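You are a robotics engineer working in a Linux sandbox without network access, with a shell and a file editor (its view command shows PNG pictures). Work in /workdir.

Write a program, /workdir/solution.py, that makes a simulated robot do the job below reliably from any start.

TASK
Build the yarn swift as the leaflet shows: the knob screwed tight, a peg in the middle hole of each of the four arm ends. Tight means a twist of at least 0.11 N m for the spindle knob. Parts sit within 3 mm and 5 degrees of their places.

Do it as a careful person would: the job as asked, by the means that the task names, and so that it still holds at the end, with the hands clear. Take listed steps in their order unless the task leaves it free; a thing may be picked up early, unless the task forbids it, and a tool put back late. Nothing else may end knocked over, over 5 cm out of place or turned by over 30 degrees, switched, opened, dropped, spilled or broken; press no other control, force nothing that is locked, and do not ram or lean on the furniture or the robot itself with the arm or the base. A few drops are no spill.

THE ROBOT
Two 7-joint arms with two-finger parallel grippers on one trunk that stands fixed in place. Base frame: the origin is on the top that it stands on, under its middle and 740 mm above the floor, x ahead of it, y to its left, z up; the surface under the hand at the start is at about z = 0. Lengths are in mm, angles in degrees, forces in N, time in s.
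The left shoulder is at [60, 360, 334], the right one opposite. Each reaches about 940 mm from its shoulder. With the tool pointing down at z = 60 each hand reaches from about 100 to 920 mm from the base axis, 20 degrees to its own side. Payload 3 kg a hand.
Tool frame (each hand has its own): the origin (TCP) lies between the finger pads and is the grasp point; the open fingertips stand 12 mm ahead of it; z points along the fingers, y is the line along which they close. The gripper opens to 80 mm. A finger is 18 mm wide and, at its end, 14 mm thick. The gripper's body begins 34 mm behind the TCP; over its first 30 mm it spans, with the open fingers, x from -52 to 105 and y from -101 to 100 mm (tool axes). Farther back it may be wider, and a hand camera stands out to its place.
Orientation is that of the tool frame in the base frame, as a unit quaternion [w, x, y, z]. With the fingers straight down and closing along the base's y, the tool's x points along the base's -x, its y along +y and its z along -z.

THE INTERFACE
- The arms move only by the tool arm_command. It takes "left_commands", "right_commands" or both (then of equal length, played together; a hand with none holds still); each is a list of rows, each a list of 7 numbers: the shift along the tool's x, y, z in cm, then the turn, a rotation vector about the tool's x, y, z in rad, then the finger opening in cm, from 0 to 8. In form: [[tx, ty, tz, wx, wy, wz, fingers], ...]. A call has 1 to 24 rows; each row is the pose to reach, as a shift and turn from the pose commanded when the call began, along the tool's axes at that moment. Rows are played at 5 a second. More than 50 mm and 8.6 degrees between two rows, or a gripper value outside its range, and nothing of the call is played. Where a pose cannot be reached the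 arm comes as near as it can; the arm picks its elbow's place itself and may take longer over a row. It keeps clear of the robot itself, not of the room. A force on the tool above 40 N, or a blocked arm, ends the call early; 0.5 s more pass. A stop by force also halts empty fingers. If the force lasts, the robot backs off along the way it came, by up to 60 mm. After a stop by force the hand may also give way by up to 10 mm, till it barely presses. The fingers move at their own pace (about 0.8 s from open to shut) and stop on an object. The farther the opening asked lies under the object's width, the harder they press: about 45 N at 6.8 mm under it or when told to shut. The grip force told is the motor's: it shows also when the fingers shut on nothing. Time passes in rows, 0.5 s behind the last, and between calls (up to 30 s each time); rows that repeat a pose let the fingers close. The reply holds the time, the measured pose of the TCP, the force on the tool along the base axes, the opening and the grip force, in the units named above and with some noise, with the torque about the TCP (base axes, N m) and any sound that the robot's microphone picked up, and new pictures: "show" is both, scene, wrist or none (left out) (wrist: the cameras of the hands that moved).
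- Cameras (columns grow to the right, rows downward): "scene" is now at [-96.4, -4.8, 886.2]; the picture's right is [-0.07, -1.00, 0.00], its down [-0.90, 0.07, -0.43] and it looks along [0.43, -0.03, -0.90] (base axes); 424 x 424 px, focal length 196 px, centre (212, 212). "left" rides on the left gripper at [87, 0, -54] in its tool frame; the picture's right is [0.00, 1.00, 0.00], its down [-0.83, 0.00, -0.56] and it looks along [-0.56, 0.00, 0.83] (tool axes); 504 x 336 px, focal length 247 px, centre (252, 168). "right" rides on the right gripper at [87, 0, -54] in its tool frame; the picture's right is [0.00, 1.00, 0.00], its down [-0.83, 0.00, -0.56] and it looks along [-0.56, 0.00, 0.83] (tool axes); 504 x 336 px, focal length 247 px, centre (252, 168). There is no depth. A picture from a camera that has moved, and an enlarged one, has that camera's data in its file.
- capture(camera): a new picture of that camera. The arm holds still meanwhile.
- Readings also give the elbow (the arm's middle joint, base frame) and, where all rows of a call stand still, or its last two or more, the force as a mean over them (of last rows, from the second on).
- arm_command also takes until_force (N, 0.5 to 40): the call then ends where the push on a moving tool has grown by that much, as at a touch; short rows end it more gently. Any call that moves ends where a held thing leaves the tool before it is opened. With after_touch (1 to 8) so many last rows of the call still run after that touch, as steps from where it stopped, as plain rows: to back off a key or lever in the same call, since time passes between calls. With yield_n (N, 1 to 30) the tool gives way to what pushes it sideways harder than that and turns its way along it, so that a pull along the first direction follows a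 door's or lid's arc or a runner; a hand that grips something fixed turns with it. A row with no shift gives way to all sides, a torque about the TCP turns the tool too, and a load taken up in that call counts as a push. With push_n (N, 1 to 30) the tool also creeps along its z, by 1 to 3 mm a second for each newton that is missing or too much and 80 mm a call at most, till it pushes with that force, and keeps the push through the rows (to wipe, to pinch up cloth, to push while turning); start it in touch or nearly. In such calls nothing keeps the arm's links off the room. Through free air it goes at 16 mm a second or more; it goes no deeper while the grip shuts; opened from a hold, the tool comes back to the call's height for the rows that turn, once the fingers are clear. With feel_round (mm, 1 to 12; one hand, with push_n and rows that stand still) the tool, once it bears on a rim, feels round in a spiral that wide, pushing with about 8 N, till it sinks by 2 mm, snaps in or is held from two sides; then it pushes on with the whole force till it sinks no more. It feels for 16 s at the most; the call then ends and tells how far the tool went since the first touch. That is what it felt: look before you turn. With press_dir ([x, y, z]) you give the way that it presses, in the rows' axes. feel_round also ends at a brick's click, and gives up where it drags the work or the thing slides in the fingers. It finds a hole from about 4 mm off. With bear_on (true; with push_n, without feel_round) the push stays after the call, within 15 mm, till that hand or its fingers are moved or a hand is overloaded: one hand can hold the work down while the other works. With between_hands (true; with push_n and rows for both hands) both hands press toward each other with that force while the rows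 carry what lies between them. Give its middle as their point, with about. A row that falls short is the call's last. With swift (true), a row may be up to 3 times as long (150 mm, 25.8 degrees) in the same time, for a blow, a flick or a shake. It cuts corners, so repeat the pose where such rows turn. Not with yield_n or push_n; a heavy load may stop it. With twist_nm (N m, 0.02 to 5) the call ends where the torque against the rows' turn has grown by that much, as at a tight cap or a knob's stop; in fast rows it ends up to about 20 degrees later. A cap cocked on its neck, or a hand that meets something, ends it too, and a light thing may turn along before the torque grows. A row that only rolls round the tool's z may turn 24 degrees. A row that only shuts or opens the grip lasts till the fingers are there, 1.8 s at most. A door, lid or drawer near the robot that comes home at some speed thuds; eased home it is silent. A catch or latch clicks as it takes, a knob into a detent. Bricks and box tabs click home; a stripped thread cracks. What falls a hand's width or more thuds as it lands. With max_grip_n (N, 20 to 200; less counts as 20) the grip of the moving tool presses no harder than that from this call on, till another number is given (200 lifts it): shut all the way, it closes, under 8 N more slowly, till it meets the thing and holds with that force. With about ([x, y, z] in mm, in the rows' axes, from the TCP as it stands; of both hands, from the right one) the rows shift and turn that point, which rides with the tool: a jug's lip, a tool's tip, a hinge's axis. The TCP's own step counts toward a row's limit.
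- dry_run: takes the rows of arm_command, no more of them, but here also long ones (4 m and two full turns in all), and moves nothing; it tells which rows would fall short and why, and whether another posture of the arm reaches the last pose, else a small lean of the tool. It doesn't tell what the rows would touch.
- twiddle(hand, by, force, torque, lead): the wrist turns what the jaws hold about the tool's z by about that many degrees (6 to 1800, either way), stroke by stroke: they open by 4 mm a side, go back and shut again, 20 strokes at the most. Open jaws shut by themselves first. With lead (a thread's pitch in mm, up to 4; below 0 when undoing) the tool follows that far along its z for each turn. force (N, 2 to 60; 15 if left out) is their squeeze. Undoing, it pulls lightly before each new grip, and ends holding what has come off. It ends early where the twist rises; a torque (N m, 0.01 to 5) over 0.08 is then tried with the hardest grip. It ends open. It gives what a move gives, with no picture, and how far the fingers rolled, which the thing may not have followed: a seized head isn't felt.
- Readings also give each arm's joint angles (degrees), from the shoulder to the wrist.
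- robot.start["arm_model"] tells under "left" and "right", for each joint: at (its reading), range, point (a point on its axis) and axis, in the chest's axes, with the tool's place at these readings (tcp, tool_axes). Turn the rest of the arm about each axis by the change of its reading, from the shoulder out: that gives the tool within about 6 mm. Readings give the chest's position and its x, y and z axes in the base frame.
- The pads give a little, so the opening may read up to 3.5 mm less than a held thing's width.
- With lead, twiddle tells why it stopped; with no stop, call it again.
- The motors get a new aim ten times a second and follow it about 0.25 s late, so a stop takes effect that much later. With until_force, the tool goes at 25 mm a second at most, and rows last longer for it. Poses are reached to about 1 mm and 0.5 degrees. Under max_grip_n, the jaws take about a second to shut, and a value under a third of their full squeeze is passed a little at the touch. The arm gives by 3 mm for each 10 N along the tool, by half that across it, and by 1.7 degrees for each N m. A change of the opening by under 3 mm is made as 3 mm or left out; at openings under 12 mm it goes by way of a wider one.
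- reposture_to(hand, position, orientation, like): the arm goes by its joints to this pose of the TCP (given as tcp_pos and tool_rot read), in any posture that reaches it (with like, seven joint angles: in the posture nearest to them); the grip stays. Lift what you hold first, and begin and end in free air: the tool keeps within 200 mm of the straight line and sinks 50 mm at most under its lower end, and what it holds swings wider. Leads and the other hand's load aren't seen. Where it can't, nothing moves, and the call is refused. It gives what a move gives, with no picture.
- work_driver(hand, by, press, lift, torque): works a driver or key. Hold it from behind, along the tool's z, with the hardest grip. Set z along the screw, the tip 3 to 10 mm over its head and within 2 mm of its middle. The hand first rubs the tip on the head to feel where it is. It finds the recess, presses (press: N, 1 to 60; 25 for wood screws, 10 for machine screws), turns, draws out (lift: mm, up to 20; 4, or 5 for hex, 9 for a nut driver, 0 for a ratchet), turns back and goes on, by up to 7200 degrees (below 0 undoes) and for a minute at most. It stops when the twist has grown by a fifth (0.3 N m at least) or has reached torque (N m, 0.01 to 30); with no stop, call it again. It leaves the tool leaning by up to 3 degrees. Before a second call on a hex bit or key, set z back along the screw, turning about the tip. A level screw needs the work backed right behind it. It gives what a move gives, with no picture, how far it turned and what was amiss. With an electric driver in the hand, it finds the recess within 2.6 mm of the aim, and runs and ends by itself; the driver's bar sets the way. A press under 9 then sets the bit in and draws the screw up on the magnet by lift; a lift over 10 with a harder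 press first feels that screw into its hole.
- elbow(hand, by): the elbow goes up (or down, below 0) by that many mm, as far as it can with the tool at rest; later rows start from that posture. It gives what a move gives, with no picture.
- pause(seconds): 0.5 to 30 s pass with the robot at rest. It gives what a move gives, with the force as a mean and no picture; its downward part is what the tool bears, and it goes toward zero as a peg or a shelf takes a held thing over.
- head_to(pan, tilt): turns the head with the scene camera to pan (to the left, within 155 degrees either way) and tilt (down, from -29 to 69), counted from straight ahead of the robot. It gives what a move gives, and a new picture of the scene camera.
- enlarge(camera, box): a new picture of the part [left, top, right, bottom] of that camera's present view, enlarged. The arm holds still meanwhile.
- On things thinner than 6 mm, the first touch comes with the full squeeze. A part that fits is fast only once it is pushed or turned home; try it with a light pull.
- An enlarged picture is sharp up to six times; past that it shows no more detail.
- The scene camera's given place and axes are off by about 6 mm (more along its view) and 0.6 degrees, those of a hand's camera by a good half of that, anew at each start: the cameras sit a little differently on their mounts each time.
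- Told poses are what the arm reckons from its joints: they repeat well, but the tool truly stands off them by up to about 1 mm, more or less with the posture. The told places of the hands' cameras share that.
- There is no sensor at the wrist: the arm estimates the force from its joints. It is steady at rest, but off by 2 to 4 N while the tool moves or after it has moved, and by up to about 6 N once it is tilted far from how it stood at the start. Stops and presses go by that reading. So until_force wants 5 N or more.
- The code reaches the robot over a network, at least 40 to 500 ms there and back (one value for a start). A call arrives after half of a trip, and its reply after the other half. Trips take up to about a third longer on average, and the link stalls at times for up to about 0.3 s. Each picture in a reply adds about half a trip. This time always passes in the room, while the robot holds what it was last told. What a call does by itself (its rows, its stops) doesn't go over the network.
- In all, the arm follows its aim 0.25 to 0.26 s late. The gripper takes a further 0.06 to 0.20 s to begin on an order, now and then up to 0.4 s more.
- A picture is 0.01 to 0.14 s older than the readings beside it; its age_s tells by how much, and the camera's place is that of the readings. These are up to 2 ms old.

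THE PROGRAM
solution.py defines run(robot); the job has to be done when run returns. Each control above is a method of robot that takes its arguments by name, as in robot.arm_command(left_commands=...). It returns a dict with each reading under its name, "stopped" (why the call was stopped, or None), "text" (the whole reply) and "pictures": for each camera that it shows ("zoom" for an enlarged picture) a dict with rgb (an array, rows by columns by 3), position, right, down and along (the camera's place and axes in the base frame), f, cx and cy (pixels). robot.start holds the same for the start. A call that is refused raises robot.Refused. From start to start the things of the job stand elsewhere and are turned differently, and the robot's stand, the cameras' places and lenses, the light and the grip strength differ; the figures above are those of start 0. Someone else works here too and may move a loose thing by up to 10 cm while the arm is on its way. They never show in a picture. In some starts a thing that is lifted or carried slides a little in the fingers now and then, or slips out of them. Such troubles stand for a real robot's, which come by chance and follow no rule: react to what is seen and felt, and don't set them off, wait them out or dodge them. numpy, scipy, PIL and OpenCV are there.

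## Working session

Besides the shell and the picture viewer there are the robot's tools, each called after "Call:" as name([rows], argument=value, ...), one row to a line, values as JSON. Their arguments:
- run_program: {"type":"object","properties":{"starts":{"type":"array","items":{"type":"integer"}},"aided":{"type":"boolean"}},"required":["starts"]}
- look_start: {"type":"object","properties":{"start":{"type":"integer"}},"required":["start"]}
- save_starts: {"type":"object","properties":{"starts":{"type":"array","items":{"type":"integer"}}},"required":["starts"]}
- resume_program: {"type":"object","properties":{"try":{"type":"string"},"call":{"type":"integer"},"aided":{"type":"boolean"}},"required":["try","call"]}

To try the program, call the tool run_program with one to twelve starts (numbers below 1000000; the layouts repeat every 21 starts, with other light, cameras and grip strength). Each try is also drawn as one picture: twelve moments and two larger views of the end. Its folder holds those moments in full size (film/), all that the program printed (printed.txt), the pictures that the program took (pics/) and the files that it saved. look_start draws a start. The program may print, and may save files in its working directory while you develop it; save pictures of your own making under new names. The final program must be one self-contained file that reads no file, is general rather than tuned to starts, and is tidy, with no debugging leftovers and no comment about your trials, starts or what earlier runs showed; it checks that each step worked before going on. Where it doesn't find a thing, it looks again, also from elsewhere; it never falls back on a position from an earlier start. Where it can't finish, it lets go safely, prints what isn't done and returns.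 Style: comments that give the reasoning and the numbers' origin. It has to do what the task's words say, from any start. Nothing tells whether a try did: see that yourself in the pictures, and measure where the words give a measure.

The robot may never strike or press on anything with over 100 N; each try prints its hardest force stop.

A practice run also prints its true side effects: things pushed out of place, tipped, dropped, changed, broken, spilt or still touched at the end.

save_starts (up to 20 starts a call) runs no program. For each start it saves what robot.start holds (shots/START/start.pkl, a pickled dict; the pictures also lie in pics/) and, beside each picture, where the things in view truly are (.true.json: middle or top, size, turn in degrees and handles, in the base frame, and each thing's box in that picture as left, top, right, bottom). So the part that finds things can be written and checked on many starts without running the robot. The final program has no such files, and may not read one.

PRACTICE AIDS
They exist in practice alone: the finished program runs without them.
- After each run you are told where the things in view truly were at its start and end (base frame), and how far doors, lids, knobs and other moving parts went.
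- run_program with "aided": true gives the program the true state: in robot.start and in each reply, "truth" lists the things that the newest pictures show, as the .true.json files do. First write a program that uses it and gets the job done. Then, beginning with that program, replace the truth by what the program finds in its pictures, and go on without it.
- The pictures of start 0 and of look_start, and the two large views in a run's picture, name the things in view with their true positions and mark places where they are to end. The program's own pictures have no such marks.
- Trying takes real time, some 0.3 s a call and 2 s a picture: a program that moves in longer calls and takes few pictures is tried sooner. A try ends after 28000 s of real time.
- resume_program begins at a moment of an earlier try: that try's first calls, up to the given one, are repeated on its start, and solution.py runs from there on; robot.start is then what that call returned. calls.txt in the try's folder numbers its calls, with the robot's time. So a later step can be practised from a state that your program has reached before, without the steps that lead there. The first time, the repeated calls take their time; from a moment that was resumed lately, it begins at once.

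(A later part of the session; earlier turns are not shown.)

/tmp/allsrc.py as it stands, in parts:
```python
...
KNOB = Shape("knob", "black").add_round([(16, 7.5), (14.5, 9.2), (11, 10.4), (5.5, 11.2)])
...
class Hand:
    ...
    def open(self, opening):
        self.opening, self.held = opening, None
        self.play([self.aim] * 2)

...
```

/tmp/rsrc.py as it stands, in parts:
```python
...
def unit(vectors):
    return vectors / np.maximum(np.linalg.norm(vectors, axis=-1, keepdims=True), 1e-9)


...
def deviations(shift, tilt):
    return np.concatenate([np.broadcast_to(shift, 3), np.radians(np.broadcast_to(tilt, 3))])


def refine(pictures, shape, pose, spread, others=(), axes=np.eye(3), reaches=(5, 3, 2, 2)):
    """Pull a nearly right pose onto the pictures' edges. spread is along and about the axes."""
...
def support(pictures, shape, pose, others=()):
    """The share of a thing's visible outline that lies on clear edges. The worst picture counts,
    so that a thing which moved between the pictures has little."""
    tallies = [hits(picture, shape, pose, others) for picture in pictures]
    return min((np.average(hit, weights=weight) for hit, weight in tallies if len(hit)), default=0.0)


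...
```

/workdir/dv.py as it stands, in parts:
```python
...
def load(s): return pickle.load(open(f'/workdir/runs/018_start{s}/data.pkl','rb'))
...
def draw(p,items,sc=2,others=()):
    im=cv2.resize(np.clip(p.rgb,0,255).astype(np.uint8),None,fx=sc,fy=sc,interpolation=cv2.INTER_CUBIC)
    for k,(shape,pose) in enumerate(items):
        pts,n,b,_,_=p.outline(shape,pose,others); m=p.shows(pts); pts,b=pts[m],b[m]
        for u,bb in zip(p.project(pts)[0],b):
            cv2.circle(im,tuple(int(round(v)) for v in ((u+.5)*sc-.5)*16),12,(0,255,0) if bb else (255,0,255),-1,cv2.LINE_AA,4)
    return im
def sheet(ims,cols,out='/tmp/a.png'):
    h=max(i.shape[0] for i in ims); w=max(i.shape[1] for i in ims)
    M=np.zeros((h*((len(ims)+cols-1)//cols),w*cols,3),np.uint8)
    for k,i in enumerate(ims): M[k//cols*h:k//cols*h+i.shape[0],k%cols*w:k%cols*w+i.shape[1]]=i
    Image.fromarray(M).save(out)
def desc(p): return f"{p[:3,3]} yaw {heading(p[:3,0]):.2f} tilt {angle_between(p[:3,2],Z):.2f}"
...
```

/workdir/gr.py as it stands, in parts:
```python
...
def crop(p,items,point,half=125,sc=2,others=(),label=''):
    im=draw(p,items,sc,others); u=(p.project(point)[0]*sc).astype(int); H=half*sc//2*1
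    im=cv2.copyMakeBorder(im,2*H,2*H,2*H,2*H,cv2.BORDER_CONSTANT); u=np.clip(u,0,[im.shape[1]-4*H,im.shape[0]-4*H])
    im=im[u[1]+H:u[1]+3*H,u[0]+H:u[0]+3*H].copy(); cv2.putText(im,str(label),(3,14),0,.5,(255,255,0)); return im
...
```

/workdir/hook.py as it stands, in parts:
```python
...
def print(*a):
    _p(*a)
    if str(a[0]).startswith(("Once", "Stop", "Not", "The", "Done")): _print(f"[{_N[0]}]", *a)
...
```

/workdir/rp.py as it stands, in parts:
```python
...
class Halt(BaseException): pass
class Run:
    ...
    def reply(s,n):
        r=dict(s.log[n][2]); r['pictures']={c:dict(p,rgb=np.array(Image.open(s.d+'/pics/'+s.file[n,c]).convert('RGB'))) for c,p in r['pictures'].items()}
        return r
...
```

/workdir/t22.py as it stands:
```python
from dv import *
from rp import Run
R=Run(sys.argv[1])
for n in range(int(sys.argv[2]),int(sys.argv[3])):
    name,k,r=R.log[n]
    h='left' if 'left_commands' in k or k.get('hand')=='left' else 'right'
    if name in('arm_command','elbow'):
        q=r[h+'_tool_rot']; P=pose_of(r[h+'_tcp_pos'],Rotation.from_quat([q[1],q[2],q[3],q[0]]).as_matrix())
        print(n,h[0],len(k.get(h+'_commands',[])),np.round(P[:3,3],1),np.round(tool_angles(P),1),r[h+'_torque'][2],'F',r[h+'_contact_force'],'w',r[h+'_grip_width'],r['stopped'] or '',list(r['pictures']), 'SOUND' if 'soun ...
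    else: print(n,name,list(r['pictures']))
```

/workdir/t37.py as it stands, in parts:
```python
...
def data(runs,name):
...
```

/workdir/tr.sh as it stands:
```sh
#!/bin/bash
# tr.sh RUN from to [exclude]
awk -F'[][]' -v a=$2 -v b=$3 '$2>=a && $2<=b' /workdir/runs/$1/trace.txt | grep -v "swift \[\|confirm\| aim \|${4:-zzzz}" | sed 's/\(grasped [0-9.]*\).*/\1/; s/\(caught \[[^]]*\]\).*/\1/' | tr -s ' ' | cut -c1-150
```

```bash
cd /workdir; ./tr.sh 035_start4 0 200 "plan?"; python3 t22.py 035_start4 52 60 | cut -c1-130;  python3 t22.py 035_start4 119 125 | cut -c1-130; python3 - <<'P'
import pickle
L=pickle.load(open('runs/035_start4/log.pkl','rb'))
for n in (54,55,56,57,58,120,121,122,123): print(n,L[n][0],L[n][2]['right_joint angles'],L[n][2]['right_elbow'])
P
./tr.sh 036_start2 0 60
```

```text
[8] examine peg [ 568.4 -249.9 19.5] yaw -0.1 tilt 90.0 moved [-2.3 0.2 -0.4] lost []
[12] plan right cost 14.2 open 27 pick [ 568.3 -277.7 26.7 89.9 -26. -0. ] place [400. 93.1 161.3 135.2 64. 0. ]
[23] Once more: the peg has moved.
[28] seek peg None
[34] survey lost: []
[41] examine peg [ 568.3 -250. 19.5] yaw -0.1 tilt 90.0 moved [-0.7 -0.8 -1.2] lost []
[45] plan right cost 14.2 open 27 pick [ 568.3 -277.8 26.7 89.9 -26. -0. ] place [400.2 93.6 161.3 135.2 64. 0. ]
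[54] grasped 14.0
[57] Once more: the right arm was stopped: stopped in row 7 (right hand): the arm was blocked; the commanded pose is now the measured one.
[63] put down peg [500.4 300.5 27.1] yaw 0.1 tilt 90.2
[72] examine peg [500.8 298.5 19.5] yaw 0.3 tilt 90.0 moved [ 0.4 -2. -7.6] lost []
[77] plan right cost 15.8 open 27 pick [500.9 271.7 26.2 90.3 -18. -0. ] place [400.6 93.3 160.3 135.2 72. 0. ]
[85] grasped 14.0
[86] Once more: the peg slipped out of the fingers.
[93] seek peg None
[99] survey lost: []
[105] examine peg [500.8 295.9 19.5] yaw 0.5 tilt 90.0 moved [ 0.3 -2.5 1.7] lost []
[110] plan right cost 15.7 open 27 pick [501.1 269.1 26.2 90.5 -18. -0. ] place [400.2 93.1 160.3 135.2 72. 0. ]
[120] grasped 13.8
[123] Once more: the right arm was stopped: stopped in row 6 (right hand): the arm was blocked; the commanded pose is now the measured one.
[129] put down peg [500.9 219.2 19.6] yaw -0.1 tilt 89.9
[140] examine peg [502.3 218.8 19.5] yaw 0.8 tilt 90.0 moved [ 1.4 -0.4 -0.1] lost []
[145] plan right cost 15.4 open 27 pick [502.6 193.4 25.4 90.8 -10. -0. ] place [400.7 92.5 158.9 135.2 80. 0. ]
[156] grasped 13.8
[160] in hand [ 0.8 -0.1 -1.3] [0. 1.5 0.1] s 0.85
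[170] inserted entry 16 end 0.0 at -0.1 off [1.4 0. ] caught []
[175] sits peg True [ 0.5 1. -0.1] tilt 0.2 q 0.96
[175] home [515.2 -20.7 22. ] yaw 89.9 tilt 0.0 -> [515.2 -20.7 22. ] yaw 89.9 tilt 0.0 of [515.1 -20.5 22. ] yaw 90.0 tilt 0.0
[177] Done; undone: []
52 r 1 [ 567.9 -275.9   25.9] [ 90.  -25.9  -0.1] 0.07 F [-0.2, -0.1, 2.3] w 27.0  [] 
53 r 1 [ 567.8 -276.    26. ] [ 90.  -25.9  -0.1] 0.07 F [-0.2, -0.1, 2.4] w 27.0  ['right'] 
54 r 2 [ 567.8 -276.    26. ] [ 90.  -25.9  -0.1] 0.07 F [-0.1, -0.1, 2.4] w 14.0  [] 
55 r 19 [ 568.1 -275.7  283. ] [ 90.  -25.8  -0.2] -0.12 F [-0.3, 0.1, -0.7] w 13.8  [] 
56 r 17 [389.2 103.7 282. ] [135.8  64.   -0.7] 0.07 F [-1.3, -0.6, -3.7] w 13.8  [] 
57 r 7 [390.6 102.8 196.7] [135.   64.    0.5] 0.07 F [-0.6, -0.3, -3.4] w 13.8 stopped in row 7 (right hand): the arm was blocked
58 r 7 [391.1 102.7 282.9] [134.8  64.    0.7] -0.11 F [0.2, 0.7, -4.2] w 13.8  [] 
59 r 0 [390.6 103.2 283.6] [134.6  64.    0.8] 0.07 F [-1.3, -0.7, -3.4] w 13.8  [] 
119 r 1 [500.4 270.8  26.3] [ 90.8 -18.    0.2] 0.12 F [0.2, 0.2, 1.3] w 27.5  ['right'] 
120 r 2 [500.4 270.8  26.3] [ 90.8 -18.    0.2] 0.12 F [0.1, 0.2, 1.4] w 13.8  [] 
121 r 19 [499.8 270.6 281.9] [ 90.8 -18.    0.2] -0.14 F [0.1, 0.4, -0.1] w 13.8  [] 
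122 r 17 [389.9 103.4 282.4] [134.8  71.9   0.4] -0.04 F [-0.3, 0.8, -4.2] w 13.8  [] 
123 r 7 [389.9 103.4 220.7] [135.   71.8   0.2] 0.14 F [-1.1, -0.2, -3.7] w 13.8 stopped in row 6 (right hand): the arm was blocke
124 r 5 [390.4 104.1 281.9] [134.8  71.8   0.6] 0.06 F [-1.5, -0.3, -3.6] w 13.8  [] 
54 arm_command [-32.7, 36.6, 35.6, 132.1, 17.3, 18.9, -109.1] [290.0, -450.9, 547.9]
55 arm_command [-45.3, -2.8, 47.2, 129.8, 34.2, 56.5, -108.5] [130.9, -345.8, 652.1]
56 arm_command [-52.2, -47.1, 111.1, 106.8, -18.6, 73.9, -68.1] [-34.0, -114.0, 526.9]
57 arm_command [-57.6, -51.7, 119.1, 107.9, -17.0, 68.1, -61.8] [-25.1, -90.8, 497.8]
58 arm_command [-52.7, -45.4, 112.1, 107.2, -20.6, 73.8, -66.5] [-28.9, -116.9, 534.0]
120 arm_command [-99.9, -66.8, 142.9, 74.6, 65.4, 44.9, -71.5] [162.9, -57.0, 398.1]
121 arm_command [-92.8, -46.5, 129.5, 76.7, 52.1, 63.5, -61.3] [135.9, -98.0, 512.9]
122 arm_command [-56.5, -44.5, 118.4, 105.0, -29.5, 79.2, -61.2] [-17.1, -112.0, 532.1]
123 arm_command [-59.3, -50.0, 122.2, 105.3, -26.0, 75.3, -58.1] [-18.0, -92.1, 502.8]
[8] examine knob [579.1 235.8 28. ] yaw 89.7 tilt 90.1 moved [-0.8 5.5 0. ] lost []
[10] plan left cost 21.3 open 45 pick [ 585.4 235.8 33.5 -184.3 -17.7 -12.6] place [ 514.8 -23.6 132.3 -101.7 72. 0. ]
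[21] grasped 31.8
[26] in hand [0.7 1. 0.4] [-0.1 8.6 0.1] s 0.70
[34] inserted entry 6 end 0.0 at 2.3 off [0.6 0.4] caught []
[38] sits knob True [-0.2 0. 0.6] tilt 1.5 q 0.93
[40] sits knob True [-0.2 -0.1 0.5] tilt 1.7 q 0.92
```

```bash
cd /workdir && python3 - <<'P'
import pickle,glob,numpy as np
L=pickle.load(open('runs/035_start4/log.pkl','rb'))
for n in (57,59,125):
    t=L[n][2]['text']; print(n,L[n][0],[l for l in t.split('\n') if not l.startswith(('left','chest','head','clock'))])
# how near does the elbow come to the mast in normal runs, and how far does it wander?
for f in sorted(glob.glob('runs/0[23]*/log.pkl'))[-31:]:
    L=pickle.load(open(f,'rb'))
    if len(L)<100: continue
    d=[(np.hypot(l[2][s+'_elbow'][0]+100,l[2][s+'_elbow'][1]),n,s) for n,l in enumerate(L) if 'left_elbow' in l[2] for s in('left','right')]
    q=np.array([l[2][s+'_joint angles'] for l in L if 'left_elbow' in l[2] for s in('left','right')])
    print(f.split('/')[1],np.round(min(d)[0]),min(d)[1:],'elbow calls',sum(l[0]=='elbow' for l in L),np.abs(q).max(0)[[0,1,2,4]],[n for n,l in enumerate(L) if 'blocked' in (l[2].get('stopped') or '')])
P
```

```text
57 arm_command ['right_tcp_pos: [390.6, 102.8, 196.7]', 'right_tool_rot: [0.199, 0.784, -0.322, 0.491]', 'right_contact_force: [-0.6, -0.3, -3.4]', 'right_torque: [-0.34, 0.01, 0.07]', 'right_grip_width: 13.8', 'right_finger_force: 27.9', 'right_joint angles: [-57.6, -51.7, 119.1, 107.9, -17.0, 68.1, -61.8]', 'right_elbow: [-25.1, -90.8, 497.8]', "right joints allow a turn about the tool's z of: [0.0, -160.0]", 'the right forearm leant on something, up to 10 N', 'stops so far: 1', 'stopped in row 7 (right hand): the arm was blocked; the commanded pose is now the measured one']
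59 elbow ['right_tcp_pos: [390.6, 103.2, 283.6]', 'right_tool_rot: [0.199, 0.784, -0.324, 0.491]', 'right_contact_force: [-1.3, -0.7, -3.4]', 'right_torque: [-0.36, -0.09, 0.07]', 'right_grip_width: 13.8', 'right_finger_force: 27.6', 'right_joint angles: [-87.4, -24.7, 156.2, 104.4, -46.7, 87.7, -49.5]', 'right_elbow: [83.9, -157.9, 590.0]', 'right hand out of reach, approached as far as the arm can: row 1', 'stops so far: 1']
125 elbow ['right_tcp_pos: [390.4, 103.7, 282.2]', 'right_tool_rot: [0.223, 0.749, -0.31, 0.543]', 'right_contact_force: [-1.9, 0.2, -3.1]', 'right_torque: [-0.39, 0.01, 0.11]', 'right_grip_width: 13.8', 'right_finger_force: 27.8', 'right_joint angles: [-83.8, -29.0, 153.1, 102.7, -49.2, 91.7, -48.8]', 'right_elbow: [72.9, -140.1, 575.0]', 'right hand out of reach, approached as far as the arm can: row 1', 'stops so far: 2']
028_start1 332.0 (45, 'left') elbow calls 0 [50.7 49.9 68.4 83.9] [394]
028_start23 270.0 (762, 'left') elbow calls 1 [47.1 59.2 64.9 80.5] []
028_start25 305.0 (717, 'left') elbow calls 0 [49.8 51.2 48.4 78.8] []
028_start26 301.0 (734, 'left') elbow calls 0 [61.2 51.5 58.3 80.7] []
028_start28 370.0 (301, 'left') elbow calls 0 [38.6 51.9 45.7 80.8] []
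028_start3 332.0 (716, 'left') elbow calls 1 [63.2 52.  64.1 79.7] []
028_start6 271.0 (701, 'left') elbow calls 2 [45.3 53.9 62.3 81.5] []
028_start8 229.0 (690, 'left') elbow calls 3 [45.5 56.5 68.2 84.1] []
029_start0 350.0 (357, 'left') elbow calls 0 [52.7 51.6 36.9 81.5] []
029_start1 327.0 (780, 'right') elbow calls 2 [64.2 52.6 63.3 85.4] []
029_start28 263.0 (809, 'left') elbow calls 1 [48.3 51.6 67.6 80.8] []
029_start3 345.0 (736, 'left') elbow calls 1 [50.5 51.7 63.5 78.7] []
031_start0 345.0 (718, 'left') elbow calls 1 [56.3 57.9 53.5 82.6] []
031_start2 341.0 (364, 'right') elbow calls 0 [49.4 60.8 50.7 83.7] []
031_start4 309.0 (128, 'right') elbow calls 1 [38.9 43.9 57.9 82. ] []
031_start5 241.0 (556, 'right') elbow calls 4 [47.4 63.2 70.3 82.8] []
032_start0 187.0 (803, 'right') elbow calls 3 [113.6  74.1 161.7  82.5] []
032_start2 321.0 (496, 'left') elbow calls 3 [70.4 58.6 56.2 82.7] []
032_start4 289.0 (892, 'right') elbow calls 3 [64.4 54.5 61.9 80.8] []
032_start5 309.0 (1187, 'left') elbow calls 2 [59.9 71.5 70.7 81.4] []
033_start0 297.0 (755, 'left') elbow calls 0 [52.9 54.2 52.4 82.2] []
033_start2 335.0 (717, 'left') elbow calls 0 [58.2 60.9 52.5 82.9] []
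033_start4 251.0 (1079, 'left') elbow calls 4 [163.5  76.5 143.6  86.1] [933, 1058, 1078]
033_start7 313.0 (393, 'left') elbow calls 0 [61.  53.2 43.3 81.3] []
035_start4 118.0 (57, 'right') elbow calls 8 [158.6  71.4 163.   80.4] [57, 123]
036_start2 359.0 (25, 'left') elbow calls 0 [50.9 61.1 44.7 56.3] []
```

```bash
cd /workdir && cat rp.py | head -40; ls runs/036_start2/pics | head -30
```

```text
"""Replay a recorded run offline: from rp import *; R=Run('runs/019_start0'); R.pic(n) ..."""
import pickle,sys,os,time,json
import numpy as np
from PIL import Image
def source(path=None):
    return open(path).read() if path else ''.join(open('/workdir/src/'+f).read() for f in sorted(os.listdir('/workdir/src')) if f.endswith('.py'))
class Halt(BaseException): pass
class Run:
    def __init__(s,d):
        s.d=d if d.startswith('/') else '/workdir/runs/'+d; s.log=pickle.load(open(s.d+'/log.pkl','rb'))
        os.makedirs(s.d+'/pics',exist_ok=True)
        fs=sorted((f for f in os.listdir(s.d+'/pics') if f.endswith('.png') and not f.startswith('000_')),key=lambda f:int(f.split('_')[0]))
        s.file=dict(zip(s.pics(1),fs)); s.file.update({(0,c):f'000_{c}.png' for c in ('scene','left','right')})
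    def reply(s,n):
        r=dict(s.log[n][2]); r['pictures']={c:dict(p,rgb=np.array(Image.open(s.d+'/pics/'+s.file[n,c]).convert('RGB'))) for c,p in r['pictures'].items()}
        return r
    def pics(s,a=0,b=None): return [(n,c) for n,l in list(enumerate(s.log))[a:b] for c in l[2]['pictures']]
    def state(s,stop,current=False):
        """run the run's own program up to call `stop`; returns (namespace, builder)"""
        ns={'_REPLAY':True}; src=source() if current else open(s.d+'/solution.py').read().split('# ---- development hook')[0]
        open('/tmp/rsrc.py','w').write(src); exec(compile(src,'/tmp/rsrc.py','exec'),ns); ns['print']=lambda *a:None
        run=s
        class Rb:
            n=0; start=run.reply(0); Refused=RuntimeError
            def __getattr__(r,name):
                def call(**k):
                    Rb.n+=1
                    if Rb.n>stop: raise Halt()
                    assert run.log[Rb.n][0]==name,(Rb.n,name,run.log[Rb.n][0])
                    return run.reply(Rb.n)
                return call
        b=ns['Builder'](Rb())
        try: b.build()
        except Halt: pass
        return ns,b
651_left.json
651_left.png
655_left.json
655_left.png
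661_left.json
661_left.png
667_left.json
667_left.png
673_left.json
673_left.png
674_zoom.json
674_zoom.png
686_left.json
686_left.png
688_left.json
688_left.png
690_left.json
690_left.png
701_left.json
701_left.png
708_left.json
708_left.png
715_left.json
715_left.png
723_left.json
723_left.png
730_left.json
730_left.png
738_left.json
738_left.png
```

```bash
cd /workdir && cat > rs.py <<'P'
"""replay a resumed run; probe(ns) may wrap things"""
from gr import *
def rerun(run,stop,probe):
    R=Run(run); ns={'_REPLAY':True}; exec(compile(open(R.d+'/solution.py').read(),'/tmp/rsrc.py','exec'),ns); ns['_print']=lambda *a:None
    class Rb:
        n=0; start=dict(R.log[0][2]); Refused=RuntimeError
        def __getattr__(r,name):
            def call(**k):
                Rb.n+=1
                if Rb.n>stop: raise rp.Halt()
                assert R.log[Rb.n][0]==name
                return R.reply(Rb.n)
            return call
    probe(ns)
    try: ns['run'](Rb())
    except rp.Halt: pass
    return ns
P
cat > t56.py <<'P'
from rs import *
K=[]
def probe(ns): ns['_wrap'](ns['Worker'],'fit_in_hand',lambda s,r,b,h,pic:K.append((pic,b,h.held.pose,h.pose,h.held.shape)),lambda s,h,pic:h.held.pose)
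ns=rerun('036_start2',27,probe)
pic,a,b,tool,S=K[0]; axes=tool[:3,:3]
sw=unit(np.cross(axes[:,1],a[:3,2]))
fit=refine([pic],S,a,deviations((1.5,0.7,0),(1,1.5,1)),reaches=(8,5,3,3),axes=np.column_stack([sw,axes[:,1],np.cross(sw,axes[:,1])]))
for p in (a,fit,b): print(desc(p),support([pic],S,p))
sheet([crop(pic,[(S,p)],p[:3,3],half=75,sc=3) if 0 else draw(pic,[(S,p)],3)[330:760,540:980] for p in (a,fit,b)],3,'/tmp/o.png')
P
python3 t56.py
```

```text
[507.1 -54.6 145.8] yaw 150.36 tilt 0.46 0.5127756569623602
[508.3 -54.4 145.8] yaw 151.11 tilt 4.57 0.6384223897066847
[508.2 -54.3 146.3] yaw 150.47 tilt 9.05 0.7019471783495494
```

View /tmp/o.png

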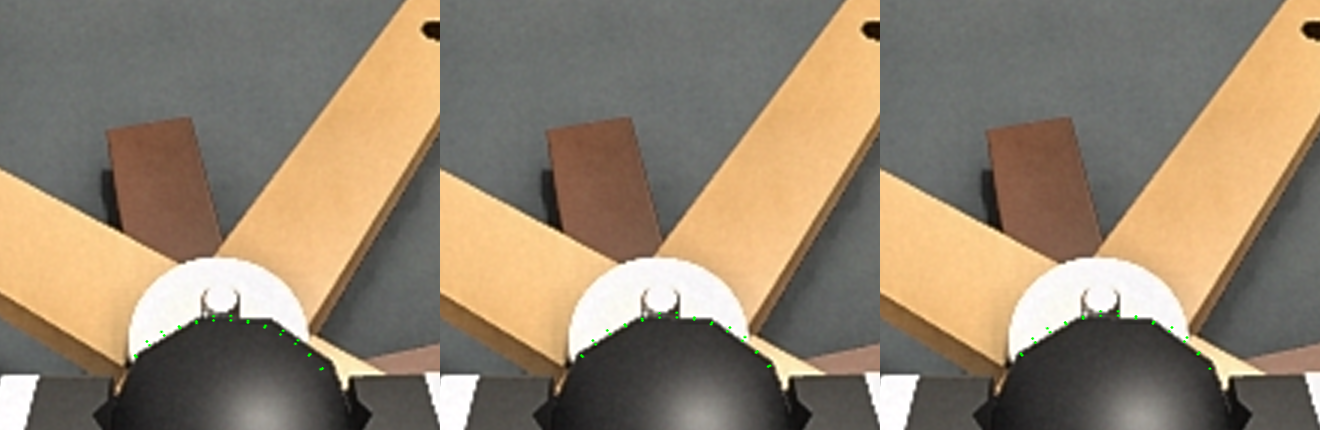

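```bash
cd /workdir && cat t37.py | head -24; cat >> t56.py <<'P'
from t37 import data
def firm(pic,S,a,axes,yaw):
    sw=unit(np.cross(axes[:,1],a[:3,2])); A=np.column_stack([sw,axes[:,1],np.cross(sw,axes[:,1])])
    f=refine([pic],S,a,deviations((1.5,0.7,0),(1,1.5,yaw)),reaches=(8,5,3,3),axes=A)
    return f"{(f[:3,3]-a[:3,3])@A} {np.degrees(cv2.Rodrigues(f[:3,:3]@a[:3,:3].T)[0].ravel())@A} s {support([pic],S,f):.2f}"
for y in (1,8): print(firm(pic,S,a,axes,y))
P
python3 t56.py; sed -n 1,30p t39.py
```

```text
from gr import *
import re
def cases(run,name):
    cur=None
    for l in open(f'runs/{run}/trace.txt'):
        if 'examine' in l: cur=l.split('examine ')[1].split(' [')[0]
        if 'in hand' in l and cur==name: yield int(l[1:l.index(']')])
def data(runs,name):
    out=[]
    for run in runs:
        R=Run(run); S=snapshots(run)
        for n in cases(run,name):
            p=pic_at(R,S,n); h,i=list(S[n-1]['held'].items())[0]
            def tool(m):
                r=R.log[m][2]; q=r[h+'_tool_rot']; return pose_of(r[h+'_tcp_pos'],Rotation.from_quat([q[1],q[2],q[3],q[0]]).as_matrix())
            prior=tool(n)@inverse(tool(n-1))@S[n-1]['things'][i][0]
            out.append((f'{run[9:]}:{n}{h[0]}',p,tool(n),prior,S[n]['things'][i][0]))
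    return out
if __name__=='__main__':
    D=data(['029_start28','029_start3','029_start1'],'peg'); ims=[]
    for lab,p,tool,prior,fit in D:
        if lab.split(':')[1] in ('737l',) or lab[-1]=='r' and lab[0]=='3':
            for pose in (prior,fit): ims.append(crop(p,[(PEG,pose)],carry(prior,25*Z),130,3,label=lab))
    sheet(ims[:2]+ims[-2:],4); print([d[0] for d in D])
[507.1 -54.6 145.8] yaw 150.36 tilt 0.46 0.5127756569623602
[508.3 -54.4 145.8] yaw 151.11 tilt 4.57 0.6384223897066847
[508.2 -54.3 146.3] yaw 150.47 tilt 9.05 0.7019471783495494
[-0.5  1.1  0. ] [0.4 4.1 0.7] s 0.64
[-0.3  1.2  0. ] [-0.4  3.2  8.2] s 0.75
from t37 import *
from t50 import RUNS
ims=[]
for name,K in (('knob',KNOB),('washer',WASHER),('spacer',SPACER),('arm',ARM),('cross foot',FOOT)):
  D=data(RUNS+['031_start2','032_start2','031_start5'],name); rows=[]
  for lab,p,tool,prior,fit in D:
    y=tool[:3,1]; x=unit(np.cross(y,Z)); A=np.column_stack([x,y,np.cross(x,y)]); row=[]
    if support([p],K,fit)<.5 and K is not KNOB: continue
    fr=p.frame
    for frame in (p.open,fr):
        p.frame=frame; f=refine([p],K,prior,deviations((3,.7,3),(1,5,1)),axes=A,reaches=(8,5,3,3))
        row+=[*((f[:3,3]-prior[:3,3])@A),np.degrees(f[:3,2]@x-prior[:3,2]@x)*np.sign(f[2,2]),support([p],K,f)]
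    rows.append(row)
    if K is KNOB: print(lab,np.round(row,2)); ims.append(crop(p,[(K,f)],f[:3,3],110,3,label=lab))
  rows=np.array(rows); print(name,len(rows),'\n med',np.median(rows,0),'\n mad',1.5*np.median(np.abs(rows-np.median(rows,0)),0),'\n min',rows.min(0),'\n max',rows.max(0))
sheet(ims[:8],4)
```

```bash
cd /workdir && cat >> t56.py <<'P'
for lab,p,tool,prior,fit in data(['029_start28','029_start3','029_start1','031_start0','032_start0','032_start4','032_start5','033_start0','033_start2','033_start4'],'knob'):
    print(lab,*[firm(p,KNOB,prior,tool[:3,:3],y) for y in (1,8)],sep=' | ')
P
python3 t56.py 2>&1 | tail -16
```

```text
[-0.5  1.1  0. ] [0.4 4.1 0.7] s 0.64
[-0.3  1.2  0. ] [-0.4  3.2  8.2] s 0.75
28:392l | [-0.   0.2  0. ] [-0.1 -0.4 -0.2] s 0.88 | [-0.   0.2  0. ] [-0.1 -0.3 -0.3] s 0.90
3:436l | [-0.   0.3  0. ] [ 0.1 -1.3  0. ] s 0.92 | [-0.   0.3  0. ] [ 0.1 -1.3  0.2] s 0.92
1:404r | [0.3 0.2 0. ] [ 1.  -1.3  0. ] s 0.83 | [0.2 0.2 0. ] [ 1.  -1.3  4.4] s 0.85
1:476l | [-0.3 -0.3  0. ] [ 0.3 -0.1 -0.1] s 0.97 | [-0.3 -0.3  0. ] [ 0.3 -0.1 -0.3] s 0.97
0:429l | [-0.1  0.8  0. ] [-0.1 -0.4  0.2] s 0.90 | [-0.1  0.8  0. ] [-0.2 -0.4  0.6] s 0.90
0:391l | [0.9 0.2 0. ] [ 0.1 -1.8 -0.1] s 0.90 | [0.9 0.2 0. ] [ 0.3 -1.8 -0.6] s 0.91
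4:364l | [-0.8 -0.6  0. ] [ 0.1 -0.6  1.5] s 0.94 | [-0.8 -0.6 -0. ] [-0.   0.   5.9] s 0.94
5:795l | [ 0.6 -0.5  0. ] [ 0.5 -1.2 -0.2] s 0.91 | [ 0.6 -0.5  0. ] [ 0.5 -1.2 -0.5] s 0.91
0:417l | [ 0.4 -0.   0. ] [-0.1 -1.2  0. ] s 0.93 | [ 0.4 -0.   0. ] [-0.  -1.2 -0.5] s 0.93
2:557l | [ 0.4  0.1 -0. ] [ 0.5 -0.1 -0. ] s 0.37 | [0.2 0.1 0. ] [ 0.4 -0.  -1.7] s 0.39
2:589l | [-0.9 -1.4  0. ] [-0.3 -0.8  0.3] s 0.76 | [-0.8 -1.4  0. ] [-0.3 -0.3  7.4] s 0.85
2:618l | [-0.4  1.8  0. ] [-0.3  0.7  0.5] s 0.83 | [-0.5  1.8  0. ] [-0.4  0.3 12.4] s 0.86
2:677l | [0.2 1.4 0. ] [-0.2  0.6 -0.1] s 0.75 | [0.1 1.5 0. ] [-0.2  0.5 -0.8] s 0.79
4:399l | [ 1.7 -0.1  0. ] [-0.1 -2.5  0.2] s 0.84 | [ 1.7 -0.2  0. ] [-0.2 -2.6  0.9] s 0.84
```

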